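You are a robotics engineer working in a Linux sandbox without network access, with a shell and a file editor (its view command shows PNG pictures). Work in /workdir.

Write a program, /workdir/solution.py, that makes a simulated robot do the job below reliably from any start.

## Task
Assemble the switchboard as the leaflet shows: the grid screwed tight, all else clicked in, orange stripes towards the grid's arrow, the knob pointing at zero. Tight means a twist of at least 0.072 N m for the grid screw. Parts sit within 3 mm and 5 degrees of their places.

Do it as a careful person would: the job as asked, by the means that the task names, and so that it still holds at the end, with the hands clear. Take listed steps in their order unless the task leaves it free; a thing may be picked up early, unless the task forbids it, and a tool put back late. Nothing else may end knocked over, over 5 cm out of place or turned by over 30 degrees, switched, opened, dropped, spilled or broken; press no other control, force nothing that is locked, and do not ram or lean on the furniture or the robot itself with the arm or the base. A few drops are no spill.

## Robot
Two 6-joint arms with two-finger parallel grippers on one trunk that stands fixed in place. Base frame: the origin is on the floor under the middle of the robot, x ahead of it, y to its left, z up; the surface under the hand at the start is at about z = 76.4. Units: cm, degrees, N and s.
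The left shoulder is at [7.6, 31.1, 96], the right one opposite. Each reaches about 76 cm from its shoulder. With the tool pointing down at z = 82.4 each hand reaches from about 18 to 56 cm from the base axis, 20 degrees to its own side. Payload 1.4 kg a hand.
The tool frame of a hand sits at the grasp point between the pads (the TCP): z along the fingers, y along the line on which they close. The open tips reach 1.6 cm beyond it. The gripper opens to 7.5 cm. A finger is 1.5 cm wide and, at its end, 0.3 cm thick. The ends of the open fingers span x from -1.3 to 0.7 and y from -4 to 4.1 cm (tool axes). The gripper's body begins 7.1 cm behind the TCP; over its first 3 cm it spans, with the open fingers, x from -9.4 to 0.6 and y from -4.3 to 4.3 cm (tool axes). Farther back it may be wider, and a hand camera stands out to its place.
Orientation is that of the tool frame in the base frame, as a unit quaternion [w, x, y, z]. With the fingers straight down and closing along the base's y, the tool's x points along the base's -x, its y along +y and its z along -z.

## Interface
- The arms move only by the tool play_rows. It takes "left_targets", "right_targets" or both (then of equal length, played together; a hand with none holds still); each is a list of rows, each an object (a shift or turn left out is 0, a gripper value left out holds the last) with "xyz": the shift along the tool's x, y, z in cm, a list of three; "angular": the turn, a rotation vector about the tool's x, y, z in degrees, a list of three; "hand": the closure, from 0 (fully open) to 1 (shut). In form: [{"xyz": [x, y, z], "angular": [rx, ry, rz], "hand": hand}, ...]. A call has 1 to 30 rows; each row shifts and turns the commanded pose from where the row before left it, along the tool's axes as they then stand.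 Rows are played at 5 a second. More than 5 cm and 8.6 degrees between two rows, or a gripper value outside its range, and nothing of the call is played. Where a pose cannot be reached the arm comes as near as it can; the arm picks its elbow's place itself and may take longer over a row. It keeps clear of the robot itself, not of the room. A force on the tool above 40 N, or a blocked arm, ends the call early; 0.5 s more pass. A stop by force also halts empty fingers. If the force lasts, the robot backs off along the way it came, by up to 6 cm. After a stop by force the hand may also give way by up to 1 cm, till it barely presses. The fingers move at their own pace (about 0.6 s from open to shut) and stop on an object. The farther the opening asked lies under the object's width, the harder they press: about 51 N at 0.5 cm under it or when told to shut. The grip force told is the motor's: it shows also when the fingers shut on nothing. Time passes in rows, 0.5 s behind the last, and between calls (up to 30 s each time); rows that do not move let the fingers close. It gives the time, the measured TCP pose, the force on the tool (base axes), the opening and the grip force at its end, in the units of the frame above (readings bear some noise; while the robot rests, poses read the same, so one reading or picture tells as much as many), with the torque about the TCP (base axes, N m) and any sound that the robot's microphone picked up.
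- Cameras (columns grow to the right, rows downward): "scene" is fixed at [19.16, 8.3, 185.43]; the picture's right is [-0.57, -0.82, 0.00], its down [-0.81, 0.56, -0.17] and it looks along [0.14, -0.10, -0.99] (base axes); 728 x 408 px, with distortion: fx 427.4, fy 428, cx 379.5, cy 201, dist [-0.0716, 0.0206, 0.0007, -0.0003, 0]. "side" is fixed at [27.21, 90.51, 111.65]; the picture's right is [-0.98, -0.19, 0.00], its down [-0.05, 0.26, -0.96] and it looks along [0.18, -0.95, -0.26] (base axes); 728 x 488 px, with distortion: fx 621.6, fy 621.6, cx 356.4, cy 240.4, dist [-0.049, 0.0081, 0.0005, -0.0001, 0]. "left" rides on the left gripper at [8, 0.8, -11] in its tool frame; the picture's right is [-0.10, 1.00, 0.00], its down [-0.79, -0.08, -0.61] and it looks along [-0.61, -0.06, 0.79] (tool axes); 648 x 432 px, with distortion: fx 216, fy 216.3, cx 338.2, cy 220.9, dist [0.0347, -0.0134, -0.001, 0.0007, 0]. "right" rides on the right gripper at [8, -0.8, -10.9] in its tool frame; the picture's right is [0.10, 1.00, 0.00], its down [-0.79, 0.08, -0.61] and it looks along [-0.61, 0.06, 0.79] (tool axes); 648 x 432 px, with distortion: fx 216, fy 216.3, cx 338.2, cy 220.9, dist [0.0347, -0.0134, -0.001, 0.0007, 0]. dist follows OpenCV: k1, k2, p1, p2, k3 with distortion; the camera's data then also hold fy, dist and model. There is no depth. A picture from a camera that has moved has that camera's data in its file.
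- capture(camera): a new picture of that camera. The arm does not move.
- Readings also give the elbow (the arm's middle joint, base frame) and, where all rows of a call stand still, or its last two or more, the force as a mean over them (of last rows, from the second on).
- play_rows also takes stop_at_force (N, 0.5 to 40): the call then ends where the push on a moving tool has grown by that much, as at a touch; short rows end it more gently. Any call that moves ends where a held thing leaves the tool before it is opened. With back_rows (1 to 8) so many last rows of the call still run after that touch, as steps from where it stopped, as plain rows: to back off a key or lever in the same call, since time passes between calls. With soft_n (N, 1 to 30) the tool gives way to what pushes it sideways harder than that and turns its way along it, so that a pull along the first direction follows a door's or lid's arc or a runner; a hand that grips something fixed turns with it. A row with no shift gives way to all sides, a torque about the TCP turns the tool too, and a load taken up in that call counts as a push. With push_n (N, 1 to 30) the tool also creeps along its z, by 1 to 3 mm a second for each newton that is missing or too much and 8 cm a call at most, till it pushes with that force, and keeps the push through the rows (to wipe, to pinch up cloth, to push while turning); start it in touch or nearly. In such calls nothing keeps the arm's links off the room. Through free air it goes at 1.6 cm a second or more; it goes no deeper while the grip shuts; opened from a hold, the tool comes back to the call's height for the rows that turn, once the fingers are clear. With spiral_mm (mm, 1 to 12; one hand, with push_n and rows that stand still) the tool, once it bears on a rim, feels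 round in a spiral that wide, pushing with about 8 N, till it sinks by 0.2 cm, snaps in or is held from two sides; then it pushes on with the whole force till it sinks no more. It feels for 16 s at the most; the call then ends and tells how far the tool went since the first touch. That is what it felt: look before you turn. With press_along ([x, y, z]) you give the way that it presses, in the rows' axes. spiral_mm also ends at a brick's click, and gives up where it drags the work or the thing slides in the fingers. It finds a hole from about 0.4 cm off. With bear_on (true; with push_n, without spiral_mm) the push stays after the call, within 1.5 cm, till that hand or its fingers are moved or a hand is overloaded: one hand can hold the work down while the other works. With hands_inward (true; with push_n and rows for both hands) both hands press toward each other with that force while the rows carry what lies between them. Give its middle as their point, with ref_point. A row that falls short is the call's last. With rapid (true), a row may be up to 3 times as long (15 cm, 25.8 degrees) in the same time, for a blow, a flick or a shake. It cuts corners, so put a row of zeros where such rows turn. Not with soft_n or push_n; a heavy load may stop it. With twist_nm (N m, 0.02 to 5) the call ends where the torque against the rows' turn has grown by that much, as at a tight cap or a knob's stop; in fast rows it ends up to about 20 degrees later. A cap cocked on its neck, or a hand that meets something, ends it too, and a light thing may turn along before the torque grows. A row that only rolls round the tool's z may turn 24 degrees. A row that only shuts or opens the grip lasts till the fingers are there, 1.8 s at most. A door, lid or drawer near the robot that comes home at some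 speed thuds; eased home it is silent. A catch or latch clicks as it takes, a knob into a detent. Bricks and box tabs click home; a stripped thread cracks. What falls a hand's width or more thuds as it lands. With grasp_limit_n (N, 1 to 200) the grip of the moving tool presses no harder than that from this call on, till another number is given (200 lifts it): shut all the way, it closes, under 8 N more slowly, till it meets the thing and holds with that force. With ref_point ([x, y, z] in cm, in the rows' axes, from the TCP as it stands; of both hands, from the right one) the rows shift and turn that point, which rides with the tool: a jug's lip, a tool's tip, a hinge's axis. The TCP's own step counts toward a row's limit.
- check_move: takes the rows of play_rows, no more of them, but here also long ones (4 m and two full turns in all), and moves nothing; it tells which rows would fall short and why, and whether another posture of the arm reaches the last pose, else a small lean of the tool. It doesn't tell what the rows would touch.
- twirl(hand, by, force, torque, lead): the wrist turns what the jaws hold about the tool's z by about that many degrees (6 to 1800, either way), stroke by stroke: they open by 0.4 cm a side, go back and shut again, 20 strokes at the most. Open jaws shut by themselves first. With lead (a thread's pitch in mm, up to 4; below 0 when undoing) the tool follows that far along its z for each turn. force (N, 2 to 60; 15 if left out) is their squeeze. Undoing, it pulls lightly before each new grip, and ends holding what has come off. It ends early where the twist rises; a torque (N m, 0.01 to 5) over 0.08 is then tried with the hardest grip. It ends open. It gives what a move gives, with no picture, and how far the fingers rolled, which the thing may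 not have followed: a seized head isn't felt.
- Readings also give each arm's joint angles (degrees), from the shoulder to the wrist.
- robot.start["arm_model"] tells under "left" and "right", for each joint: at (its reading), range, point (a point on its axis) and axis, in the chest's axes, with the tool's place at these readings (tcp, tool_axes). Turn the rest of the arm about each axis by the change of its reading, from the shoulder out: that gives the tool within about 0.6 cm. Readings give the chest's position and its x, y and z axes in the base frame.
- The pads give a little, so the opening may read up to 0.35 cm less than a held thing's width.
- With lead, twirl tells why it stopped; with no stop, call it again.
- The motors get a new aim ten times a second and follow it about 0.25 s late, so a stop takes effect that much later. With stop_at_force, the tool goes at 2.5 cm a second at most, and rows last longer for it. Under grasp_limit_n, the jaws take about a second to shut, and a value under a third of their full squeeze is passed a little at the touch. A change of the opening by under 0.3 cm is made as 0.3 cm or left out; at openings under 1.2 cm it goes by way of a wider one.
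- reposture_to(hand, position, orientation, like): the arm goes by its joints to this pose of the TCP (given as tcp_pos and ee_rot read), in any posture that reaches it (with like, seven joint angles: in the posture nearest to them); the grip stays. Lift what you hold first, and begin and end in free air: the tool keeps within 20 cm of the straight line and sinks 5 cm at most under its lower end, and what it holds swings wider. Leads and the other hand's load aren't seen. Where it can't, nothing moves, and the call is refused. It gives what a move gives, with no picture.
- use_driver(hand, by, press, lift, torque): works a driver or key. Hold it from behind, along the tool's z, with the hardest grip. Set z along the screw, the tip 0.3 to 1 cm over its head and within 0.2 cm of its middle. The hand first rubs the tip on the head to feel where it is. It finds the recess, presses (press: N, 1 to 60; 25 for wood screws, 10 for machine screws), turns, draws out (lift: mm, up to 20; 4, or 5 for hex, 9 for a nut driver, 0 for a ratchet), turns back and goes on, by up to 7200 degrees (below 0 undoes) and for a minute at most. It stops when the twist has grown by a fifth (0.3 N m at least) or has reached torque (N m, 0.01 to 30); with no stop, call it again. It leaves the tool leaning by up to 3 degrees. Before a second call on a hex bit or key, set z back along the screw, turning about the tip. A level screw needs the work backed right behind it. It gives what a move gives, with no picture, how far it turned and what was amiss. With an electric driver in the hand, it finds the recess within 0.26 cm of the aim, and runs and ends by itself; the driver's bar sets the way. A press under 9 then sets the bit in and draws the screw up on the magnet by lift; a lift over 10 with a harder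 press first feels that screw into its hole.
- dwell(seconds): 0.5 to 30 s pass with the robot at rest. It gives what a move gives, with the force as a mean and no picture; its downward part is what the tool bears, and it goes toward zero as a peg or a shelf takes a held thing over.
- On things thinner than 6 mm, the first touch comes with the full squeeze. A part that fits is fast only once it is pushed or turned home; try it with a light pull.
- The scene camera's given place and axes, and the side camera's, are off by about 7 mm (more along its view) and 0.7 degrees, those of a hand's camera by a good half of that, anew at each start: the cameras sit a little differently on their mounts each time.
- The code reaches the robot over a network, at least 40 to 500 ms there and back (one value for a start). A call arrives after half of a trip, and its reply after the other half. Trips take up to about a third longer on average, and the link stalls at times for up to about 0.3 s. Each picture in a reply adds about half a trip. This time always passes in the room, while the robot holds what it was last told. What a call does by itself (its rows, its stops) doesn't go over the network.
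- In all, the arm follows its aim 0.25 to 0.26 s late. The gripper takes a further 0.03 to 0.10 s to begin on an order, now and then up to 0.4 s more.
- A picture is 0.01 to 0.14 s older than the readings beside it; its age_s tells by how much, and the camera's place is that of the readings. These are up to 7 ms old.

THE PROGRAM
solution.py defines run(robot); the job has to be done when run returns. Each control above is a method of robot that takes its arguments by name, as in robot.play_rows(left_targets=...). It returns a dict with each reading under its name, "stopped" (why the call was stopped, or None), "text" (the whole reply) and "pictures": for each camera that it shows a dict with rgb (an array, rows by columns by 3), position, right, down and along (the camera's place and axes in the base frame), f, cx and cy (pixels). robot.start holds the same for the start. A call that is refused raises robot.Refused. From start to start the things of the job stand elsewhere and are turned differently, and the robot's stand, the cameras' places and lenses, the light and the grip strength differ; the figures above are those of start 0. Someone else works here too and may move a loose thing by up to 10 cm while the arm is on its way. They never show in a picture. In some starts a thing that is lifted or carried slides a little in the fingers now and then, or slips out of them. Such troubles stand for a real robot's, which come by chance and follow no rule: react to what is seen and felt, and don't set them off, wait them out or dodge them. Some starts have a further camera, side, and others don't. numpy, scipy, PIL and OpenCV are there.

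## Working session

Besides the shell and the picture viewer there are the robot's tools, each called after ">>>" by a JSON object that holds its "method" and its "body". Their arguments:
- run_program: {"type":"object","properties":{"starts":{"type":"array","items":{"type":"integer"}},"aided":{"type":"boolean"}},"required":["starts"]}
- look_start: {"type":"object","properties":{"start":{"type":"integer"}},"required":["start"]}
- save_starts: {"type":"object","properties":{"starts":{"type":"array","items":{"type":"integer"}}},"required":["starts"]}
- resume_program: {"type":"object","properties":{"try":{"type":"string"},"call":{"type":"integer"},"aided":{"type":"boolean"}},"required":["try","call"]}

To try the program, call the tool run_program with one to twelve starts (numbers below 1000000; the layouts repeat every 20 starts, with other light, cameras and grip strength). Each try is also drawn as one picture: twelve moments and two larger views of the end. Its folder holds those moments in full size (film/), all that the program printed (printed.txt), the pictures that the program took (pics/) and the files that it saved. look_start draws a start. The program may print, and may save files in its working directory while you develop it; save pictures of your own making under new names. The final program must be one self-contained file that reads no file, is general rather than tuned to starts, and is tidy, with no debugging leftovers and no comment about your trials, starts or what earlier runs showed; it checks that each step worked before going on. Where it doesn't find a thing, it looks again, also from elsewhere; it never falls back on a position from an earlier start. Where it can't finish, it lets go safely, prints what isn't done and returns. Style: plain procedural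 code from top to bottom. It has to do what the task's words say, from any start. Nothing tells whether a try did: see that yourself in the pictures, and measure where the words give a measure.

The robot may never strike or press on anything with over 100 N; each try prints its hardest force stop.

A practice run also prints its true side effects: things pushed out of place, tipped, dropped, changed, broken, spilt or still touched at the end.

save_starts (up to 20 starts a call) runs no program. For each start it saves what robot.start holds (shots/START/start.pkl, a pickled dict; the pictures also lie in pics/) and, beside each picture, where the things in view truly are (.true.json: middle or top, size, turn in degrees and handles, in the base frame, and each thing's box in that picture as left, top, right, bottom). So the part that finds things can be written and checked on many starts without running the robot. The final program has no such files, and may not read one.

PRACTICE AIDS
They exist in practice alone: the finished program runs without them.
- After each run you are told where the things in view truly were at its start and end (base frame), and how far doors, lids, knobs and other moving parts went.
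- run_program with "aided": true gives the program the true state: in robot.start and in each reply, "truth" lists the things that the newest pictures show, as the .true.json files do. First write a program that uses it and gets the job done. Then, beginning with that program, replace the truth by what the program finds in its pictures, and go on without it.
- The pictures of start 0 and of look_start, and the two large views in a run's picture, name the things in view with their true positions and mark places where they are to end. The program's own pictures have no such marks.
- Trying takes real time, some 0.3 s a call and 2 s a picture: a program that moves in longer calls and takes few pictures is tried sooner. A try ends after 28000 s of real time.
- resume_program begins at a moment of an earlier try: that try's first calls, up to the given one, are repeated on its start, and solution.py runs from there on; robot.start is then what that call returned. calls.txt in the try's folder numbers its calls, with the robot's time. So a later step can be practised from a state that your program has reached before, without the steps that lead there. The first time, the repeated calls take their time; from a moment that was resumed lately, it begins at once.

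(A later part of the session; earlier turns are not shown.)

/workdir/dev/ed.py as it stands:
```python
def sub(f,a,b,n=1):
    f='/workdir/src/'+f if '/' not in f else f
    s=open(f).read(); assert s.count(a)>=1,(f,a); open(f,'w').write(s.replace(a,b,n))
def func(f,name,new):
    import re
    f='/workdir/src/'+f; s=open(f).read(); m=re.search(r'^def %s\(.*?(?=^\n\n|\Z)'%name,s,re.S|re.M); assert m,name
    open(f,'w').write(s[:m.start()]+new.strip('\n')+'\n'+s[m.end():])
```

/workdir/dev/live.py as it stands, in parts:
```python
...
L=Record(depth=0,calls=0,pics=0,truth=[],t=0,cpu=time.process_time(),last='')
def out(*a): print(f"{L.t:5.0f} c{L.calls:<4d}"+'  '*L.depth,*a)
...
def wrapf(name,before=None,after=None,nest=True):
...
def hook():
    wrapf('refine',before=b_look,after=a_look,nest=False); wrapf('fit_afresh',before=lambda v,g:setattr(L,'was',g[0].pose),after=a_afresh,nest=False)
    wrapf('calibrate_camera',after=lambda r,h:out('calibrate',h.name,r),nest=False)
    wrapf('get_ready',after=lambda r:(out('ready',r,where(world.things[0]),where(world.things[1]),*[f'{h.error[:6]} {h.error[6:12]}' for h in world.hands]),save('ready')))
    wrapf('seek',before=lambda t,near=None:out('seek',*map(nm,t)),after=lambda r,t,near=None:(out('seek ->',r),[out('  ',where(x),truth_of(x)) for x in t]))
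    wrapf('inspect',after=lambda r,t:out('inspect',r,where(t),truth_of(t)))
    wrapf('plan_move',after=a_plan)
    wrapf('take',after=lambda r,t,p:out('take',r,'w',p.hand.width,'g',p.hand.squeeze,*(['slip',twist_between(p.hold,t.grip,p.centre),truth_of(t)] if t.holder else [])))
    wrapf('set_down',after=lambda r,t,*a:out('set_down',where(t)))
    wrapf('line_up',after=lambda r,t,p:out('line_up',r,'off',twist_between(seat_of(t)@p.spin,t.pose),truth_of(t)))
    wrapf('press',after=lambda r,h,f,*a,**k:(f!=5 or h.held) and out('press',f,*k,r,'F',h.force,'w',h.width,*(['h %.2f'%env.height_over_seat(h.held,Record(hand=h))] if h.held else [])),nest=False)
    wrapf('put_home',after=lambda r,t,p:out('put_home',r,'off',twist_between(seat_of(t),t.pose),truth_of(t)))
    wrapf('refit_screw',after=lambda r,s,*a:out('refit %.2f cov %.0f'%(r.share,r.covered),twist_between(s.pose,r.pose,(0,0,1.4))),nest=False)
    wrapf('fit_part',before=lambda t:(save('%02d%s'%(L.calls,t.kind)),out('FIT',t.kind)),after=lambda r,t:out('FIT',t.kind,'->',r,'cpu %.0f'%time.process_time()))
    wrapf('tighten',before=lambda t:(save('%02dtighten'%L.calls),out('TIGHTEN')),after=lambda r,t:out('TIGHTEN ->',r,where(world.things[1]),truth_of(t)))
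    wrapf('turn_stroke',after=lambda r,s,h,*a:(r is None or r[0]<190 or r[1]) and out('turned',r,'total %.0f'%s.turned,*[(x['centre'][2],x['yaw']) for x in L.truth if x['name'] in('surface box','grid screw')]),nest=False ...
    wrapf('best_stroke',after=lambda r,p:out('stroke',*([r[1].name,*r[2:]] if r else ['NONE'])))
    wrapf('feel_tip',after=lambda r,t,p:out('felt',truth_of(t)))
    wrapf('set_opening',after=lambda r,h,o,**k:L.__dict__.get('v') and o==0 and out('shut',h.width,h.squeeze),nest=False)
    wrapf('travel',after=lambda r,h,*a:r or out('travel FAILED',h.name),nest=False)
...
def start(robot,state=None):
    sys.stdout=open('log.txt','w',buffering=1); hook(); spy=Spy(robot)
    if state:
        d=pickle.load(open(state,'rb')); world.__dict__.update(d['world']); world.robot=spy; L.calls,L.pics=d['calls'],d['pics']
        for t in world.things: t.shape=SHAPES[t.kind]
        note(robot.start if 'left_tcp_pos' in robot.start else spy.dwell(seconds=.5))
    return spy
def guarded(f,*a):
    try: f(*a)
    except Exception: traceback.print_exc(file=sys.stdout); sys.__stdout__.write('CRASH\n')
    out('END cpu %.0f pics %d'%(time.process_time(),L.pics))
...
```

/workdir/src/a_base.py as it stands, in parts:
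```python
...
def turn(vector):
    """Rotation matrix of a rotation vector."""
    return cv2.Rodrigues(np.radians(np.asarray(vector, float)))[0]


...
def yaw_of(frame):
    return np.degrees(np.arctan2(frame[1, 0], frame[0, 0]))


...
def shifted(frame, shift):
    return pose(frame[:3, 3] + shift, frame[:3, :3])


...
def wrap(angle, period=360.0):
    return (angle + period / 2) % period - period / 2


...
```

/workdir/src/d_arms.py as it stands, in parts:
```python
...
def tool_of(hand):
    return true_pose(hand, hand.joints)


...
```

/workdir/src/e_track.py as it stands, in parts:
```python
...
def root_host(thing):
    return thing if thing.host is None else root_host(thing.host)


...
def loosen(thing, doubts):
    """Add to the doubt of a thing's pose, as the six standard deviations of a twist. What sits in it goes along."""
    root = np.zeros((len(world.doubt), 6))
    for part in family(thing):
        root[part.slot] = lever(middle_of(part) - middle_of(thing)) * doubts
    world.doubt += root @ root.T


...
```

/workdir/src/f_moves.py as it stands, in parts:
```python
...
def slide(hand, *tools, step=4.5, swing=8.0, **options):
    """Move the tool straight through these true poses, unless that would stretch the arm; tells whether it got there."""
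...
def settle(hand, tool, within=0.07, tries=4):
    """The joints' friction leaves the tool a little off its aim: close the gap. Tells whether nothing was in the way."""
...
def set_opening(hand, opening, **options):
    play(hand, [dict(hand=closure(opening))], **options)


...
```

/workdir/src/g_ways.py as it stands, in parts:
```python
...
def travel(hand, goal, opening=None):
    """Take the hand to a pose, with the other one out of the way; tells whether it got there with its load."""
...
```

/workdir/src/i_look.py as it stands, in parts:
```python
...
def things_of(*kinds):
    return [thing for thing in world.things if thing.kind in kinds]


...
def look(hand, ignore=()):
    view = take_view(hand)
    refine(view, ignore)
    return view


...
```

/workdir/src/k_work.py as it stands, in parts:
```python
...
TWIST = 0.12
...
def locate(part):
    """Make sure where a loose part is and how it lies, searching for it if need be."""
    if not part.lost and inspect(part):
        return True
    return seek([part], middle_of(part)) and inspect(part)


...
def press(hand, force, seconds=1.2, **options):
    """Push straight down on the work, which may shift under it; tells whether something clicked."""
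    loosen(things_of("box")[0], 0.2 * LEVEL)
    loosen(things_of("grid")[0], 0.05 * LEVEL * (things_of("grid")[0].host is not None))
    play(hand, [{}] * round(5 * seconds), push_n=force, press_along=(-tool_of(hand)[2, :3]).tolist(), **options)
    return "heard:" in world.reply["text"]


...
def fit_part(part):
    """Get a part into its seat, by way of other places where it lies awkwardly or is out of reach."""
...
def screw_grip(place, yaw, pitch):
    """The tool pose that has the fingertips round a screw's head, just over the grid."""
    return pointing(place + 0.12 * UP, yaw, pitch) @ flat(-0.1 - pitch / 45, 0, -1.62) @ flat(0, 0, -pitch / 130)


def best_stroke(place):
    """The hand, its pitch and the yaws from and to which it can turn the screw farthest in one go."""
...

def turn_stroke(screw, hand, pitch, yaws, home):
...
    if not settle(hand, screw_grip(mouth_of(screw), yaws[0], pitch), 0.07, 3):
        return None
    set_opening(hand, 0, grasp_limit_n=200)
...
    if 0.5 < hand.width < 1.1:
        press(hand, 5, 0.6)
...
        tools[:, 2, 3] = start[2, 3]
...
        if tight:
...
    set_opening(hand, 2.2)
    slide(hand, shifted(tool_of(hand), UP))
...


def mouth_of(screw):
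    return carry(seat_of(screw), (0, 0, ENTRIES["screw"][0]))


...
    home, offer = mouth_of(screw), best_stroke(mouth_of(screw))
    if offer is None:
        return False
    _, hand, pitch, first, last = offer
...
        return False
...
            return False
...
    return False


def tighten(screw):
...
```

```bash
cd /workdir && ./lg 026 | grep -v ' press '
```

```text
 0 c243 == state 243tighten
 0 c243 TIGHTEN
 0 c243 stroke left 7 79.78054903669121 -140.2194509633088
 465 c251 turn True 0.78 51.2 F [-1.3 0.8 4.1] T [0.01 -0.08 0.]
 467 c253 stroke 219.7196478736635 ('s', [40.0, 2.5, 79.1], -90.0) ('g', [40.0, -5.3, 81.0], -108.0) ('g', [39.9, 10.3, 80.9], -94.0)
 489 c261 turn True 0.78 51.0 F [0.3 -1. 6.9] T [-0.01 -0.01 0.03]
 491 c263 stroke 219.44033499314617 ('s', [40.0, 2.7, 79.1], -90.0) ('g', [40.0, -5.1, 81.0], -108.0) ('g', [40.0, 10.5, 80.9], 49.0)
 514 c271 turn True 0.78 51.0 F [-0.4 1.1 2.4] T [0. -0.08 0.04]
 516 c273 stroke 219.66586138307042 ('s', [40.1, 2.7, 79.1], -90.0) ('g', [40.0, -5.1, 81.0], -109.0) ('g', [40.1, 10.5, 80.8], -171.0)
 538 c280 turn True 0.78 51.0 F [-1.5 1.2 4.6] T [0.04 -0.04 0.03]
 540 c282 stroke 220.03053514983637 ('s', [40.1, 2.7, 79.1], -90.0) ('g', [40.0, -5.1, 81.0], -109.0) ('g', [40.1, 10.5, 80.8], -31.0)
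 560 c290 turn True 0.78 50.9 F [0.3 0.1 5.3] T [-0.06 -0.03 0.03]
 562 c292 stroke 219.63785416751344 ('s', [40.0, 2.8, 79.1], -90.0) ('g', [40.0, -5.0, 81.0], -108.0) ('g', [40.0, 10.6, 80.7], 111.0)
 584 c300 turn True 0.78 50.3 F [0.8 -1.7 4.8] T [0.13 0.12 0.03]
 586 c302 stroke 219.72290476741713 ('s', [40.0, 2.8, 79.1], -90.0) ('g', [40.0, -5.0, 81.0], -108.0) ('g', [40.0, 10.6, 80.7], -109.0)
 609 c310 turn True 0.78 51.1 F [-1.8 -0.3 5.] T [0. -0.05 0.]
 611 c312 stroke 219.32333957983175 ('s', [40.2, 2.7, 79.1], -90.0) ('g', [40.2, -5.1, 81.0], -108.0) ('g', [40.2, 10.5, 80.6], 30.0)
 634 c320 turn True 0.78 51.0 F [0. -1.3 7.8] T [0.06 0.11 0.02]
 636 c322 stroke 219.84725934184107 ('s', [40.2, 2.9, 79.1], -90.0) ('g', [40.2, -4.9, 81.0], -108.0) ('g', [40.2, 10.7, 80.6], 171.0)
 657 c330 turn True 0.78 50.8 F [-1.6 1.3 5.5] T [-0.08 -0.12 0.01]
 659 c332 stroke 219.79525509470955 ('s', [40.2, 2.9, 79.1], -90.0) ('g', [40.2, -4.9, 81.0], -108.0) ('g', [40.2, 10.7, 80.5], -48.0)
 679 c340 said: stopped in row 27 (left hand): the torque grew by the amount asked
 679 c340 turn False 0.72 50.8 F [0.1 -0.7 -0.2] T [0.02 -0.03 0.]
 682 c342 stroke 199.67039652624493 ('s', [40.3, 3.0, 79.1], -89.0) ('g', [40.4, -4.8, 81.0], -108.0) ('g', [40.2, 10.8, 80.5], 125.0)
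 696 c350 said: stopped in row 3 (left hand): the torque grew by the amount asked
 696 c350 turn False 0.76 51.2 F [0.1 -0.4 3.7] T [0.01 -0.07 -0.04]
 698 c352 stroke 4.002939003580707 ('s', [40.4, 2.9, 79.1], -90.0) ('g', [40.5, -4.9, 81.0], -108.0) ('g', [40.4, 10.7, 80.5], 129.0)
 708 c360 said: stopped in row 3 (left hand): the torque grew by the amount asked
 708 c360 turn False 0.72 51.3 F [0.4 0. 2.3] T [-0.05 -0.05 -0.04]
 710 c362 stroke 19.414840514308707 ('s', [40.5, 2.9, 79.1], -90.0) ('g', [40.5, -4.9, 81.0], -108.0) ('g', [40.5, 10.7, 80.5], 124.0)
 712 c364 TIGHTEN -> True box[39.5, 3.2, 79.2] yaw 0 tilt 0 TRUE d[-0.07 -0.1 -0.48] yaw -146 tilt 0
 712 c364 == state 364tighten
 712 c364 TIGHTEN
 712 c364 stroke left 7 64.30061317995144 -155.69938682004857
 731 c372 turn True 0.78 50.7 F [-2.9 1.4 3.8] T [-0.08 -0.08 0.02]
 734 c374 stroke 219.777963901224 ('s', [40.5, 2.9, 79.1], -90.0) ('g', [40.5, -4.9, 80.9], 34.0) ('g', [40.5, 10.7, 80.5], 124.0)
 754 c382 turn True 0.78 50.9 F [1. -2.1 6.1] T [0.09 0.1 0.]
 756 c384 stroke 219.72435242633628 ('s', [40.5, 2.9, 79.1], -90.0) ('g', [40.5, -4.9, 80.9], 175.0) ('g', [40.5, 10.7, 80.5], 124.0)
 776 c392 turn True 0.78 51.5 F [-0.9 -0.6 5.6] T [-0.04 -0.09 0.03]
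 778 c394 stroke 219.5915211070231 ('s', [40.6, 2.7, 79.1], -90.0) ('g', [40.6, -5.1, 80.8], -45.0) ('g', [40.5, 10.5, 80.5], 124.0)
 800 c401 turn True 0.78 51.3 F [-1.6 -0.3 4.8] T [0. 0.04 0.06]
 802 c403 stroke 220.04253447866222 ('s', [40.6, 2.9, 79.1], -89.0) ('g', [40.7, -4.9, 80.8], 96.0) ('g', [40.5, 10.7, 80.5], 125.0)
 822 c411 turn True 0.78 51.4 F [-0.6 -1.4 6.] T [-0.03 0.03 0.02]
 824 c413 stroke 219.73001383687802 ('s', [40.6, 3.1, 79.1], -90.0) ('g', [40.6, -4.7, 80.7], -124.0) ('g', [40.5, 10.9, 80.5], 124.0)
 847 c421 turn True 0.78 51.0 F [-2.1 2.7 3.5] T [-0.06 -0.07 0.03]
 849 c423 stroke 219.4130781533464 ('s', [40.5, 3.2, 79.1], -90.0) ('g', [40.6, -4.6, 80.7], 15.0) ('g', [40.5, 11.0, 80.5], 124.0)
 868 c431 turn True 0.78 50.9 F [0.3 -1.3 4.5] T [0.1 0.11 0.04]
 871 c433 stroke 219.48559163653522 ('s', [40.7, 3.0, 79.1], -89.0) ('g', [40.8, -4.8, 80.6], 156.0) ('g', [40.6, 10.8, 80.5], 125.0)
 890 c440 turn True 0.78 50.7 F [-2.9 2.3 2.3] T [-0.1 -0.07 0.05]
 892 c442 stroke 219.48572235536244 ('s', [40.7, 3.3, 79.1], -89.0) ('g', [40.8, -4.5, 80.6], -63.0) ('g', [40.6, 11.1, 80.5], 125.0)
 911 c450 turn True 0.74 50.9 F [2.3 -1.1 5.9] T [0.12 0.07 -0.03]
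 914 c452 stroke 219.34029250796695 ('s', [40.7, 3.2, 79.1], -89.0) ('g', [40.9, -4.6, 80.5], 82.0) ('g', [40.6, 11.0, 80.5], 125.0)
 933 c459 said: stopped in row 26 (left hand): the torque grew by the amount asked
 933 c459 turn False 0.74 50.9 F [-1.6 1.5 0.2] T [0.01 -0.05 -0.02]
 935 c461 stroke 199.59891203825254 ('s', [40.6, 3.2, 79.1], -87.0) ('g', [41.0, -4.6, 80.5], -109.0) ('g', [40.2, 11.0, 80.5], 127.0)
 949 c468 said: stopped in row 4 (left hand): the torque grew by the amount asked
 949 c468 turn False 0.72 50.6 F [1. -0.9 2.4] T [0.01 0.02 -0.03]
 951 c470 stroke 21.216051288062218 ('s', [40.6, 3.2, 79.1], -87.0) ('g', [40.9, -4.6, 80.5], -112.0) ('g', [40.2, 11.0, 80.5], 127.0)
 960 c478 said: stopped in row 2 (left hand): the torque grew by the amount asked
 960 c478 turn False 0.74 51.0 F [2.4 -1.3 2.7] T [0.01 0. -0.06]
 963 c480 stroke 3.0821236357105306 ('s', [40.6, 3.1, 79.1], -87.0) ('g', [41.0, -4.6, 80.5], -106.0) ('g', [40.2, 10.9, 80.5], 127.0)
 964 c482 TIGHTEN -> True box[39.7, 3.4, 79.2] yaw 3 tilt 0 TRUE d[-0.1 -0.03 -0.48] yaw -16 tilt 0
 964 c482 == state tight
 964 c482 END cpu 17 pics 99
```

```bash
cd /workdir/dev && python - <<'E'
from ed import *
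func('k_work.py','turn_stroke','''def turn_stroke(screw, hand, pitch, yaws, home):
    """Grip the head, bear down on it so that the box stays put, and turn it through these yaws or till the twist has
    risen. Tells how far it went and whether it is tight; None if the head was not there."""
    if not settle(hand, screw_grip(mouth_of(screw), yaws[0], pitch), 0.07, 3):
        return None
    set_opening(hand, 0, grasp_limit_n=200)
    outcome = None
    if 0.5 < hand.width < 1.1:
        press(hand, 5, 0.6)
        start, tools = tool_of(hand), screw_grip(np.linspace(mouth_of(screw), home, len(yaws)), yaws, pitch)
        tools[:, 2, 3] = start[2, 3]
        bearing = dict(swing=8.4, push_n=5, press_along=(-start[2, :3]).tolist())
        slide(hand, *tools[1:], twist_nm=TWIST, **bearing)
        turned = (yaw_of(start) - yaw_of(tool_of(hand)) + 20) % 360 - 20
        tight = "torque grew" in world.stop and turned < 40 and screw.turned > 4.5 * 360
        if tight:
            # The wrist swings back a little at the stop, so the last thing it does is to turn on till the fingers slip.
            slide(hand, *tools[2 + int(turned / 8):][:3], **bearing)
        screw.turned += turned
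        outcome = turned, tight
    set_opening(hand, 2.2)
    slide(hand, shifted(tool_of(hand), UP))
    return outcome
''')
func('k_work.py','tighten','''def run_in(screw):
    """Turn the screw with the fingertips, stroke by stroke, till the twist rises right at the start of a stroke."""
    home, offer = mouth_of(screw), best_stroke(mouth_of(screw))
    if offer is None:
        return False
    _, hand, pitch, first, last = offer
    if not travel(hand, screw_grip(home + 3 * UP, first, pitch), 2.2):
        return False
    for _ in range(6 + int(7 * 360 / (first - last))):
        loosen(root_host(screw), 0.2 * LEVEL)
        if screw.base not in look(hand).seen:
            return False
        outcome = turn_stroke(screw, hand, pitch, np.linspace(first, last, 2 + int((first - last) / 8)), home)
        if outcome is None or outcome[1]:
            return outcome is not None
        yaws = np.linspace(first - outcome[0], first, 2 + int(abs(outcome[0]) / 8))
        slide(hand, *screw_grip(mouth_of(screw) + UP, yaws, pitch), swing=8.4)
    return False


def tighten(screw):
    screw.turned = 0
    return any((attempt == 0 or locate(root_host(screw))) and run_in(screw) for attempt in range(3))
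''')
sub('/workdir/dev/live.py',"    wrapf('best_stroke'","""    wrapf('turn_stroke',after=lambda r,s,h,*a:(r is None or r[0]<190 or r[1]) and out('turned',r,'total %.0f'%s.turned,*[(x['centre'][2],x['yaw']) for x in L.truth if x['name'] in('surface box','grid screw')]),nest=False)
    wrapf('best_stroke'""")
sub('/workdir/dev/live.py',"after=lambda r,h,f,*a,**k:out('press'","after=lambda r,h,f,*a,**k:(f!=5 or h.held) and out('press'")
E
cat > /workdir/solution.py <<'E'
import sys; sys.path.insert(0,'/workdir/dev')
from live import *
def go(spy):
    for s in things_of('screw')[::-1]:
        s.turned=2000; out(env.run_in(s))
    parts=things_of('rocker'); parts.sort(key=lambda p:-p.seat[1,3])
    for p in parts+[things_of(k)[0] for k in('fuse','indicator','socket','regulator','knob','plate')]:
        if not env.fit_part(p): break
def run(robot): guarded(go,start(robot,'/workdir/runs/026_start3/tight.state'))
E
```

```text
(no output)
```

>>> {"method": "resume_program", "body": {"try": "runs/026_start3", "call": 482, "aided": true}}

```text
start 3: the program ran to its end; ended at 1173 s after 116 calls; force stops 2, the hardest at 48 N; side effects: none; picture: runs/027_start3/film.png
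truly, at the start (base frame, cm): surface box middle [39.5, 2.0, 79.1], turned -90.0 degrees; module grid middle [53.0, 26.5, 78.8], turned -90.0 degrees; grid screw middle [58.5, -2.8, 78.1], turned -90.0 degrees; grid screw middle [62.7, -11.0, 77.2], turned -62.0 degrees; rocker switch module middle [38.0, 17.0, 79.0], turned -90.0 degrees; rocker switch module middle [38.0, 22.8, 79.0], turned -90.0 degrees; rocker switch module middle [38.0, 28.6, 79.0], turned -90.0 degrees; rocker switch module middle [38.0, 34.4, 79.0], turned -90.0 degrees; red indicator module middle [26.5, -14.4, 78.2], turned 180.0 degrees; black fuse module middle [31.3, -21.6, 78.5], turned 144.0 degrees; three-pin module middle [32.6, -29.6, 78.7], turned -84.0 degrees; fan regulator module middle [39.5, -25.4, 79.1], turned -95.0 degrees; regulator knob middle [39.8, -18.9, 78.1], turned -14.0 degrees; face plate middle [53.5, -23.5, 78.7], turned -90.0 degrees; switchboard kit board middle [45.0, 2.0, 77.2], turned -90.0 degrees; cross screwdriver middle [52.5, 1.9, 78.8], turned -90.0 degrees
truly, at the end (base frame, cm): surface box middle [29.3, 19.4, 79.1], turned -102.0 degrees; module grid middle [29.4, 19.4, 81.1], turned -102.0 degrees; grid screw middle [27.7, 11.7, 80.5], turned -145.0 degrees; grid screw middle [31.0, 27.0, 80.5], turned 103.0 degrees; rocker switch module middle [34.4, 23.7, 81.3], turned -102.0 degrees; rocker switch module middle [33.8, 21.1, 81.2], turned -102.0 degrees; rocker switch module middle [38.0, 28.7, 79.0], turned -92.0 degrees; rocker switch module middle [38.0, 34.4, 79.0], turned -90.0 degrees; red indicator module middle [26.4, -14.4, 78.1], turned -180.0 degrees; black fuse module middle [31.3, -21.6, 78.5], turned 144.0 degrees;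 three-pin module middle [32.6, -29.6, 78.7], turned -84.0 degrees; fan regulator module middle [39.5, -25.4, 79.1], turned -95.0 degrees; regulator knob middle [39.8, -18.9, 78.1], turned -14.0 degrees; face plate middle [53.5, -23.5, 78.7], turned -90.0 degrees; switchboard kit board middle [45.0, 2.0, 77.2], turned -90.0 degrees; cross screwdriver middle [52.5, 2.0, 78.8], turned -90.0 degrees
truly, parts that move: right tool box catch turns from 0 (shut) to 100 (open) degrees: 0 at the start, 0 to 0 on the way, 0 at the end
```

```bash
cd /workdir && ./lg 027
```

```text
 0 c482 stroke left 7 65.00031934164662 -154.99968065835338
 966 c484 afresh plate [-0.02 -0.2 -0.07 0.13 -0.27 0.] 201/0.72
 976 c490 said: stopped in row 4 (left hand): the torque grew by the amount asked
 980 c493 turned (np.float64(24.011495160777756), True) total 2024 (79.1, -98.0) (80.5, -141.0) (80.5, 116.0)
 980 c493 True
 980 c493 stroke left 7 80.70638338770053 -139.29361661229947
 984 c495 afresh box [1.43 0.4 0.03 0.02 -0.11 -10.58] 762/0.88
 992 c501 said: stopped in row 3 (left hand): the torque grew by the amount asked
 996 c504 turned (np.float64(6.321102853553057), True) total 2006 (79.1, -123.0) (80.5, -166.0) (80.5, 82.0)
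 996 c504 True
 996 c504 == state 504rocker
 996 c504 FIT rocker
 999 c506 . p102 l box:182/0.0 gri:228/0.0 MISSED box grid
 1002 c508 . p103 l box:131/0.0 gri:319/0.0 MISSED box grid
 1002 c508 inspect False rocker[37.1, 17.3, 79.1] yaw 0 tilt 1 TRUE d[-2.16 -1.92 0.01] yaw 19 tilt 0
 1002 c508 seek rocker
 1007 c510 . p104 l box:145/0.0 gri:169/0.0 MISSED box grid
 1010 c512 . p105 l box:163/0.0 gri:368/0.0 MISSED box grid
 1015 c514 . p106 l box:160/0.0 gri:163/0.0 MISSED box grid
 1018 c516 afresh box [-1.63 -0.15 0.02 -0.08 0.03 -24.87] 206/0.76
 1018 c516 seek -> True
 1018 c516 rocker[37.1, 17.9, 79.1] yaw -7 tilt 2 TRUE d[1.61 -1.14 -0.01] yaw -6 tilt 0
 1023 c518 afresh box [-1.8 1.09 0.02 0.1 0.09 -0.2] 363/0.91
 1026 c520 inspect True rocker[37.1, 17.9, 79.0] yaw -7 tilt 1 TRUE d[-0.07 -0.01 0.04] yaw -6 tilt 0
 1026 c520 plan left HOME cost 0.6 tilt 11 hold 12 w4.6 open 6.2 pad [-0.3 1.08] away [0. 0. 3.5]
 1044 c530 afresh box [-0.48 -0.02 -0. 0. 0. 2.23] 114/0.86
 1044 c530 take True w 4.5 g 51.2 slip [-0.02 0.01 -0.1 0.11 -0.26 -0.] TRUE d[-0.15 -0. 0.] yaw -7 tilt 0
 1053 c537 . p114 l roc:43/0.4 roc:74/0.7 MISSED rocker
 1064 c547 line_up True off [0.01 0.08 1.79 -0.14 -0.01 0.03] TRUE d[-0.04 0.11 0.05] yaw -29 tilt 1
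 1068 c549 press 7 False F [-1. -0.52 4.24] w 4.5 h 0.74
 1071 c550 press 18 False F [-3.81 -2.61 14.89] w 4.5 h 0.40
 1073 c551 said: heard: snap
 1073 c551 press 30 True F [-5.73 -5.13 26.46] w 4.5 h 0.04
 1076 c554 put_home True off [-0.02 -0.11 0.01 0.07 -0.01 0.07] TRUE d[0.09 0.02 0.13] yaw -31 tilt 3
 1076 c554 FIT rocker -> True cpu 26
 1076 c554 == state 554rocker
 1076 c554 FIT rocker
 1083 c558 . p120 l roc:36/0.3 MISSED rocker
 1083 c558 inspect True rocker[37.0, 23.2, 79.1] yaw 0 tilt 1 TRUE d[-0.02 -0.03 0.01] yaw 0 tilt 0
 1083 c558 plan left HOME cost 0.6 tilt 6 hold 6 w4.6 open 6.2 pad [0.1 1.08] away [0. 0. 3.5]
 1098 c568 take True w 4.52 g 51.0 slip [-0.15 0.01 -0.01 0.16 -0.07 0.07] TRUE d[-0.07 0.09 0.02] yaw 0 tilt 0
 1106 c574 line_up True off [-0.03 -0.01 1.8 0.02 0.2 -0.08] TRUE d[-0.07 0.05 0.05] yaw -30 tilt 1
 1111 c576 press 7 False F [-0.29 -2.23 6.81] w 4.52 h 1.50
 1126 c577 said: the left tool went since the first touch: [-0.05, -0.09, -0.79] | stopped in row 6 (left hand): it sank and bears again, or is held from two sides
 1126 c577 press 8 spiral_mm False F [-0.87 -0.63 8.09] w 4.52 h 0.83
 1128 c578 press 18 False F [-2.42 -2.16 15.31] w 4.52 h 0.64
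 1131 c579 press 30 False F [-6.22 -3.38 26.77] w 4.52 h 0.47
 1134 c582 . p126 l box:119/0.0 gri:176/0.0 roc:78/0.7 roc:61/0.0 MISSED box grid rocker
 1134 c582 line_up False off [-0.06 -0.28 4.45 -0.91 0.29 -0.31] 
 1134 c582 put_home False off [-0.06 -0.28 4.45 -0.91 0.29 -0.31] 
 1140 c585 said: heard: snap
 1142 c586 said: stopped in row 1 (left hand): the force on the tool passed its limit at 48 N (the readings are from after the stop)
 1144 c587 said: stopped in row 5 (left hand): the force on the tool passed its limit at 45 N (the readings are from after the stop)
 1146 c589 set_down rocker[33.1, 21.0, 78.9] yaw -12 tilt 0
 1146 c589 seek box
 1148 c591 . p128 l roc:63/0.0 MISSED rocker
 1151 c593 afresh rocker [-0.05 0.05 -0. -0. 0.01 -1.66] 90/0.73
 1151 c593 afresh rocker [-1.56 1.3 0.02 -0.54 -0.17 -0.] 67/0.51
 1151 c593 seek -> True
 1151 c593 box[27.8, 17.2, 79.2] yaw -12 tilt 0 TRUE d[0. -0. 0.] yaw -12 tilt 0
 1173 c598 inspect False box[27.8, 17.2, 79.2] yaw -12 tilt 0 TRUE d[0. -0. 0.] yaw -12 tilt 0
 1173 c598 FIT rocker -> False cpu 47
 1173 c598 END cpu 47 pics 131
```

```bash
cd /workdir && cat src/b_models.py | sed -n 1,105p | cut -c1-170 && cat > /workdir/solution.py <<'E'
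import sys; sys.path.insert(0,'/workdir/dev')
from live import *
def T():
    b=[x['yaw'] for x in L.truth if x['name']=='surface box'][0]
    return b,[(x['centre'][2],wrap(x['yaw']-b)) for x in L.truth if x['name']=='grid screw']
def go(spy):
    s=things_of('screw')[1]; h=world.hands[0]; out(T())
    for thr,way in ((None,60),(.05,-70),(.08,-40),(.12,-40),(.12,-40),(.15,-40),(.15,-40),(.2,-40),(.25,-30)):
        y0=0; loosen(things_of('box')[0],.2*LEVEL); env.travel(h,env.screw_grip(env.mouth_of(s)+UP,y0,7),2.2); env.look(h)
        env.settle(h,env.screw_grip(env.mouth_of(s),y0,7),.07,3); env.set_opening(h,0,grasp_limit_n=200); env.press(h,9,.8); st=tool_of(h)
        ys=np.linspace(y0,y0+way,1+abs(way)*2//5); tools=env.screw_grip(env.mouth_of(s),ys,7); tools[:,2,3]=st[2,3]; t0=T()
        r=env.slide(h,*tools[1:],push_n=9,press_along=(-st[2,:3]).tolist(),**({'twist_nm':thr} if thr else {})); t1=T()
        tw=wrap(yaw_of(st)-yaw_of(tool_of(h))); tq=h.torque; env.set_opening(h,2.2); env.slide(h,shifted(tool_of(h),UP))
        out(thr,r,'tool %.1f'%tw,tq,'gripped',t0,'turned',t1,'open',T())
def run(robot): guarded(go,start(robot,'/workdir/runs/026_start3/tight.state'))
E
```

```text
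# ---------------------------------------------------------------- the kit
# Each part's frame has its origin in the middle of its underside, x towards the arrow and z up.

TABLE_Z, BOARD_Z = 76.4, 77.3
D = dict(bx=7.75, by=9.35, bz=3.6, bw=0.35, bf=0.3, bl=0.6, blz=3.1, py=7.8, pr=0.65, pz=3.1, pz0=1.6, ph=0.26,
         gx=7.3, gy=8.9, gt=0.52, hx=0.65, hy=5.0, hz=1.28, r0=1.86, r1=5.94, sy=6.4, dv=0.1, pitch=2.6, gh=0.335, gpy=7.8, a0=6.38, a1=7.15, ay=0.75,
         mbx=2.0, mby=0.12, mbz=1.4, mz=2.7, mx=2.3, my=1.24, mwy=2.55,
         plx=8.15, ply=9.75, pt=1.75, pr0=1.58, pr1=6.25, pwy=6.55, phx=0.7, phy=5.95, pth=0.4, pz2=2.62,
         rx=2.0, ry=1.05, rz1=3.27, rz0=2.73, ox0=1.2, ox1=1.8, oy=0.75, ot=0.05,
         ix=1.2, iy=0.8, iz=3.1, fx=1.6, fy=0.7, fz=3.2, s0=1.05, s0r=0.37, s1x=-0.88, s1y=0.98, s1r=0.26,
         shr=0.3, shz=3.6, sx0=1.68, sx1=2.15, sy0=0.7, sy1=2.22, kr=1.35, kz=1.4, k0=0.2, k1=1.16, kw=0.11,
         cr=0.4, cz=1.2, cs=0.17, ct=1.6, st0=12.3, st1=14.75, sty0=-11.0, sty1=-3.0, stz=0.55, bdx=17, bdy=38)


def box_shape():
    w, X, Y, Z = D['bw'], D['bx'], D['by'], D['bz']
    pieces = [slab(7.5, 9.1, 0, D['bf'], "white")]
    for s in (-1, 1):
        pieces += [rounded_bar(-X, X, Y, s, Y - w, w, 0, Z, "white"),
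                   block(s * (X - w), s * X, w - Y, Y - w, 0, Z, "white"),
                   block(s * (X - w - D['bl']), s * (X - w), w - Y, Y - w, 0, D['blz'], "white"),
                   disc(0, s * D['py'], D['pr'], D['pz0'], D['pz'], "brass"), disc(0, s * D['py'], D['ph'], D['pz'], D['pz'] + 0.01, "hole")]
    return solid(*pieces)


def grid_shape():
    t, r0, r1, sy, py, h, X, Y = D['gt'], D['r0'], D['r1'], D['sy'], D['gpy'], D['gh'], D['gx'], D['gy']
    pieces = [slab(r0, sy, 0, t, "black"), slab(D['hx'], D['hy'], t, D['hz'], "black"),
              prism([(D['a0'], D['ay']), (D['a0'], -D['ay']), (D['a1'], 0)], t, t + 0.02, "white")]
    for s in (-1, 1):
        pieces += [rounded_bar(-X, X, Y, s, py + h, 0.4, 0, t, "black"),
                   block(s * r1, s * X, -sy, sy, 0, t, "black"),
                   block(-X, X, s * sy, s * (py - h), 0, t, "black"),
                   block(h, X, s * (py - h), s * (py + h), 0, t, "black"),
                   block(-X, -h, s * (py - h), s * (py + h), 0, t, "black")]
    for row, y in ((1, -1.5), (1, -0.5), (1, 0.5), (1, 1.5), (-1, -0.5), (-1, 0.5)):
        pieces.append(block(row * r0, row * r1, y * D['pitch'] - D['dv'], y * D['pitch'] + D['dv'], 0, t, "black"))
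    return solid(*pieces)


def plate_shape():
    t, r0, r1, wy, X, Y = D['pt'], D['pr0'], D['pr1'], D['pwy'], D['plx'], D['ply']
    u = t - D['pth']
    pieces = [slab(r0, wy, u, t, "gold"), slab(D['phx'], D['phy'], t, D['pz2'], "gold")]
    for s in (-1, 1):
        pieces += [rounded_bar(-X, X, Y, s, 9.0, 0.7, 0, t, "gold"),
                   block(s * 7.8, s * X, -9, 9, 0, t, "gold"),
                   block(s * r1, s * 7.8, -wy, wy, u, t, "gold"), block(-7.8, 7.8, s * wy, s * 9, u, t, "gold")]
    return solid(*pieces)


def module_shape(half_y, paint, *details):
    return solid(slab(D['mbx'], half_y - D['mby'], 0, D['mbz'], "slate"), slab(D['mx'], half_y, D['mbz'], D['mz'], paint), *details)


def make_shapes():
    z = D['mz']
    top = lambda x: D['rz0'] + (D['rz1'] - D['rz0']) * (x + D['rx']) / (2 * D['rx'])
    return dict(
        table=solid(block(-60, 150, -150, 150, -5, 0, "cloth")),
        board=solid(slab(D['bdx'], D['bdy'], -0.9, 0, "wood"), block(D['st0'], D['st1'], D['sty0'], D['sty1'], 0, D['stz'], "wood"),
                    *[block(2, 14, y - 0.4, y + 0.4, 0, 0.8, "wood") for y in (16.5, 32.5)]),
        box=box_shape(), grid=grid_shape(), plate=plate_shape(),
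        rocker=module_shape(D['my'], "white", piece([(x, y, h) for y in (-D['ry'], D['ry']) for x in (-D['rx'], D['rx']) for h in (z - 0.2, top(x))], "white"),
                            piece([(x, y, top(x) + d) for y in (-D['oy'], D['oy']) for x in (D['ox0'], D['ox1']) for d in (0, D['ot'])], "orange")),
        indicator=module_shape(D['my'], "white", slab(D['ix'], D['iy'], z, D['iz'], "red")),
        fuse=module_shape(D['my'], "black", slab(D['fx'], D['fy'], z, D['fz'], "black")),
        socket=module_shape(D['mwy'], "white", disc(D['s0'], 0, D['s0r'], z, z + 0.01, "hole"), *[disc(D['s1x'], s * D['s1y'], D['s1r'], z, z + 0.01, "hole") for s in (-1
        regulator=module_shape(D['mwy'], "grey", disc(0, 0, D['shr'], z, D['shz'], "grey"), *[block(D['sx0'], D['sx1'], s * D['sy0'], s * D['sy1'], z, z + 0.03, "orange")
        knob=solid(disc(0, 0, D['kr'], 0, D['kz'], "black", 24), block(D['k0'], D['k1'], -D['kw'], D['kw'], D['kz'], D['kz'] + 0.02, "white")),
        driver=solid(*[piece([(x, y, 1.55 + z) for y, radius in ends for x, z in circle(0, 0, radius, 10)], paint)
                       for paint, *ends in (("yellow", (10.1, 1.2), (8.4, 1.6)), ("black", (8.4, 1.6), (4.8, 1.6), (2.3, 1.2)),
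                                            ("yellow", (2.3, 1.2), (0.1, 1.1)), ("steel", (0.1, 0.26), (-9.8, 0.26)))]),
        screw=solid(disc(0, 0, D['cr'], D['cz'], D['ct'], "steel"), disc(0, 0, D['cs'], 0, D['cz'], "steel")),
    )


SHAPES = make_shapes()
STRIP_HOLES = np.array([(13.5, -4.8, 0), (13.5, -9.2, 0)])

# From the board: the leaflet that leans behind it, the floor before the table, and the clutter to either side.
SURROUNDINGS = solid(piece([(x, y, z) for x, z in ((19.45, -0.9), (32, 26), (45, -0.9)) for y in (-21.2, 21.2)], "paper"),
                     piece([(x, y, z) for x, z in ((21.5, -0.9), (34, 26), (45, -0.9)) for y in (-25, 25)], "other"),
                     block(-200, -27.8, -200, 200, -2, -0.89, "other"), block(32, 200, -200, 200, -2, -0.89, "other"),
                     *[block(-28, 45, s * y, s * 200, -0.9, z, "other") for s in (-1, 1) for y, z in ((47, 5), (60, 17))])


# ---------------------------------------------------------------- the hand, in the tool's frame

FINGER_OUTLINE = np.array([(-3.6, 0, -2.78), (-2.88, 0, -1.6), (-1.74, 0, 0.17), (-1.05, 0, 0.94), (-0.44, 0, 1.61),
                           (0.58, 0.01, 1.62), (0.79, 0.19, 1.36), (0.81, 0.66, -1.4), (0.85, 1.87, -4.35)])


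def finger_shape(side):
    tip = [(0.75, 0, 1.62), (0.75, 0.18, 1.5), (-0.44, 0, 1.62), (-0.44, 0.18, 1.5), (-1.74, 0, 0.17)]
    waist = [(0.82, 0, -1.4), (0.82, 0.66, -1.4), (-2.75, 0, -1.4), (-2.75, 0.66, -1.4)]
    heel = [(0.9, 0, -6.3), (0.9, 2.75, -6.3), (-5.8, 0, -6.3), (-5.8, 2.75, -6.3)]
    return solid(*[piece(np.multiply(points, (1, side, 1)), "black") for points in (tip + waist, waist + heel)])


FINGERS = [finger_shape(1), finger_shape(-1)]
PALM = solid(block(-9.6, 1.0, -5.0, 5.0, -9.5, -6.0, "black"), disc(-4.4, 0, 3.1, -20, -9.5, "black"))
LINK = solid(disc(0, 0, 6.0, -5, 30, "other", 8))
```

>>> {"method": "resume_program", "body": {"try": "runs/026_start3", "call": 482, "aided": true}}

```text
start 3: the program ran to its end; ended at 965 s after 0 calls; force stops 0; side effects: none; picture: runs/028_start3/film.png
truly, at the start (base frame, cm): surface box middle [39.5, 2.0, 79.1], turned -90.0 degrees; module grid middle [53.0, 26.5, 78.8], turned -90.0 degrees; grid screw middle [58.5, -2.8, 78.1], turned -90.0 degrees; grid screw middle [62.7, -11.0, 77.2], turned -62.0 degrees; rocker switch module middle [38.0, 17.0, 79.0], turned -90.0 degrees; rocker switch module middle [38.0, 22.8, 79.0], turned -90.0 degrees; rocker switch module middle [38.0, 28.6, 79.0], turned -90.0 degrees; rocker switch module middle [38.0, 34.4, 79.0], turned -90.0 degrees; red indicator module middle [26.5, -14.4, 78.2], turned 180.0 degrees; black fuse module middle [31.3, -21.6, 78.5], turned 144.0 degrees; three-pin module middle [32.6, -29.6, 78.7], turned -84.0 degrees; fan regulator module middle [39.5, -25.4, 79.1], turned -95.0 degrees; regulator knob middle [39.8, -18.9, 78.1], turned -14.0 degrees; face plate middle [53.5, -23.5, 78.7],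 turned -90.0 degrees; switchboard kit board middle [45.0, 2.0, 77.2], turned -90.0 degrees; cross screwdriver middle [52.5, 1.9, 78.8], turned -90.0 degrees
truly, at the end (base frame, cm): surface box middle [40.6, 3.1, 79.1], turned -87.0 degrees; module grid middle [40.7, 3.2, 81.1], turned -87.0 degrees; grid screw middle [41.0, -4.6, 80.5], turned -106.0 degrees; grid screw middle [40.2, 10.9, 80.5], turned 127.0 degrees; rocker switch module middle [38.0, 17.0, 79.0], turned -90.0 degrees; rocker switch module middle [38.0, 22.8, 79.0], turned -90.0 degrees; rocker switch module middle [38.0, 28.6, 79.0], turned -90.0 degrees; rocker switch module middle [38.0, 34.4, 79.0], turned -90.0 degrees; red indicator module middle [26.4, -14.4, 78.2], turned 180.0 degrees; black fuse module middle [31.3, -21.6, 78.5], turned 144.0 degrees; three-pin module middle [32.6, -29.6, 78.7], turned -84.0 degrees; fan regulator module middle [39.5, -25.4, 79.1], turned -95.0 degrees; regulator knob middle [39.8, -18.9, 78.1], turned -14.0 degrees; face plate middle [53.5, -23.5, 78.7], turned -90.0 degrees; switchboard kit board middle [45.0, 2.0, 77.2], turned -90.0 degrees; cross screwdriver middle [52.5, 2.0, 78.8], turned -89.0 degrees
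CRASH
```

```bash
cd /workdir && ./lg 028 | grep -v press | W=260 cat
```

```text
Traceback (most recent call last):
 File "/workdir/dev/live.py", line 86, in guarded
 try: f(*a)
 ~^^^^
 File "solution.py", line 7, in go
 s=things_of('screw')[1]; h=world.hands[0]; out(T())
 ~^^
 File "solution.py", line 4, in T
 b=[x['yaw'] for x in L.truth if x['name']=='surface box'][0]
 ~~~~~~~~~~~~~~~~~~~~~~~~~~~~~~~~~~~~~~~~~~~~~~~~~~~~~~~^^^
IndexError: list index out of range
 0 c482 END cpu 1 pics 99
```

```bash
cd /workdir && sed -i "s/hook(); spy=Spy(robot)/hook(); spy=Spy(robot); L.truth=robot.start.get('truth',[])/" dev/live.py && sed -i 's/; out(T())$//' solution.py
```

```text
(no output)
```

>>> {"method": "resume_program", "body": {"try": "runs/026_start3", "call": 482, "aided": true}}

```text
start 3: the program ran to its end; ended at 1110 s after 87 calls; force stops 0; side effects: none; picture: runs/029_start3/film.png
truly, at the start (base frame, cm): surface box middle [39.5, 2.0, 79.1], turned -90.0 degrees; module grid middle [53.0, 26.5, 78.8], turned -90.0 degrees; grid screw middle [58.5, -2.8, 78.1], turned -90.0 degrees; grid screw middle [62.7, -11.0, 77.2], turned -62.0 degrees; rocker switch module middle [38.0, 17.0, 79.0], turned -90.0 degrees; rocker switch module middle [38.0, 22.8, 79.0], turned -90.0 degrees; rocker switch module middle [38.0, 28.6, 79.0], turned -90.0 degrees; rocker switch module middle [38.0, 34.4, 79.0], turned -90.0 degrees; red indicator module middle [26.5, -14.4, 78.2], turned 180.0 degrees; black fuse module middle [31.3, -21.6, 78.5], turned 144.0 degrees; three-pin module middle [32.6, -29.6, 78.7], turned -84.0 degrees; fan regulator module middle [39.5, -25.4, 79.1], turned -95.0 degrees; regulator knob middle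 [39.8, -18.9, 78.1], turned -14.0 degrees; face plate middle [53.5, -23.5, 78.7], turned -90.0 degrees; switchboard kit board middle [45.0, 2.0, 77.2], turned -90.0 degrees; cross screwdriver middle [52.5, 1.9, 78.8], turned -90.0 degrees
truly, at the end (base frame, cm): surface box middle [41.6, 4.9, 79.1], turned -85.0 degrees; module grid middle [41.7, 5.0, 81.1], turned -85.0 degrees; grid screw middle [42.3, -2.8, 80.5], turned -162.0 degrees; grid screw middle [40.9, 12.7, 80.5], turned 129.0 degrees; rocker switch module middle [38.0, 17.0, 79.0], turned -90.0 degrees; rocker switch module middle [38.0, 22.8, 79.0], turned -90.0 degrees; rocker switch module middle [38.0, 28.6, 79.0], turned -90.0 degrees; rocker switch module middle [38.0, 34.4, 79.0], turned -90.0 degrees; red indicator module middle [26.3, -14.4, 78.1], turned 180.0 degrees; black fuse module middle [31.3, -21.6, 78.5], turned 144.0 degrees; three-pin module middle [32.6, -29.6, 78.7], turned -84.0 degrees; fan regulator module middle [39.5, -25.4, 79.1], turned -95.0 degrees; regulator knob middle [39.8, -18.9, 78.1], turned -14.0 degrees; face plate middle [53.5, -23.5, 78.7], turned -90.0 degrees; switchboard kit board middle [45.0, 2.0, 77.2], turned -90.0 degrees; cross screwdriver middle [52.5, 2.0, 78.8], turned -89.0 degrees
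```

```bash
cd /workdir && ./lg 029 | grep -v -e press -e said
```

```text
 983 c492 None True tool -59.0 [0.06 0.05 0.02] gripped (-87.0, [(80.5, -19.0), (80.5, -146.0)]) turned (-87.0, [(80.5, 37.0), (80.5, -146.0)]) open (-86.0, [(80.5, 37.0), (80.5, -146.0)])
 1003 c502 0.05 False tool 47.2 [0.01 0.02 -0.01] gripped (-86.0, [(80.5, 37.0), (80.5, -146.0)]) turned (-86.0, [(80.5, -10.0), (80.5, -146.0)]) open (-86.0, [(80.5, -9.0), (80.5, -146.0)])
 1018 c512 0.08 False tool 10.5 [0.02 0.04 -0.06] gripped (-86.0, [(80.5, -9.0), (80.5, -146.0)]) turned (-86.0, [(80.5, -19.0), (80.5, -146.0)]) open (-86.0, [(80.5, -19.0), (80.5, -146.0)])
 1029 c521 0.12 False tool 4.9 [-0.01 0.01 0.] gripped (-86.0, [(80.5, -19.0), (80.5, -146.0)]) turned (-86.0, [(80.5, -23.0), (80.5, -146.0)]) open (-86.0, [(80.5, -23.0), (80.5, -146.0)])
 1042 c529 0.12 True tool 39.2 [0.06 0.03 0.01] gripped (-86.0, [(80.5, -23.0), (80.5, -146.0)]) turned (-86.0, [(80.5, -23.0), (80.5, -146.0)]) open (-85.0, [(80.5, -24.0), (80.5, -146.0)])
 1060 c539 0.15 True tool 38.5 [-0.01 0.05 0.08] gripped (-85.0, [(80.5, -24.0), (80.5, -146.0)]) turned (-85.0, [(80.5, -42.0), (80.5, -146.0)]) open (-85.0, [(80.5, -42.0), (80.5, -146.0)])
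 1076 c549 0.15 False tool 12.7 [-0.01 0.01 -0.01] gripped (-85.0, [(80.5, -42.0), (80.5, -146.0)]) turned (-85.0, [(80.5, -43.0), (80.5, -146.0)]) open (-85.0, [(80.5, -43.0), (80.5, -146.0)])
 1093 c559 0.2 True tool 38.8 [0. 0.12 0.06] gripped (-85.0, [(80.5, -43.0), (80.5, -146.0)]) turned (-85.0, [(80.5, -76.0), (80.5, -146.0)]) open (-85.0, [(80.5, -76.0), (80.5, -146.0)])
 1110 c569 0.25 True tool 29.4 [0. 0.06 0.03] gripped (-85.0, [(80.5, -76.0), (80.5, -146.0)]) turned (-85.0, [(80.5, -77.0), (80.5, -146.0)]) open (-85.0, [(80.5, -77.0), (80.5, -146.0)])
 1110 c569 END cpu 7 pics 108
```

```bash
cd /workdir && V=1 ./lg 029 | cut -c1-110 | grep -v gripped
```

```text
 968 c484 . p100 l 
 975 c489 press 9 False F [1.85 -1.3 8.46] w 0.74
 986 c494 . p101 l 
 993 c499 press 9 False F [0.61 0.05 7.09] w 0.78
 1001 c500 said: stopped in row 20 (left hand): the torque grew by the amount asked
 1006 c504 . p102 l 
 1013 c509 press 9 False F [1.1 -1.05 7.85] w 0.78
 1016 c510 said: stopped in row 5 (left hand): the torque grew by the amount asked
 1020 c514 . p103 l 
 1025 c518 press 9 False F [0.29 0.24 6.76] w 0.74
 1027 c519 said: stopped in row 3 (left hand): the torque grew by the amount asked
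 1031 c523 . p104 l 
 1036 c526 press 9 False F [-0.39 0.34 7.65] w 0.0
 1044 c531 . p105 l 
 1052 c536 press 9 False F [0.46 -0.42 6.86] w 0.74
 1063 c541 . p106 l 
 1070 c546 press 9 False F [-0.04 0.38 7.54] w 0.72
 1074 c547 said: stopped in row 7 (left hand): the torque grew by the amount asked
 1078 c551 . p107 l 
 1085 c556 press 9 False F [-0.45 0.22 7.4] w 0.76
 1096 c561 . p108 l 
 1103 c566 press 9 False F [0.63 -0.33 7.97] w 0.72
 1110 c569 END cpu 7 pics 108
```

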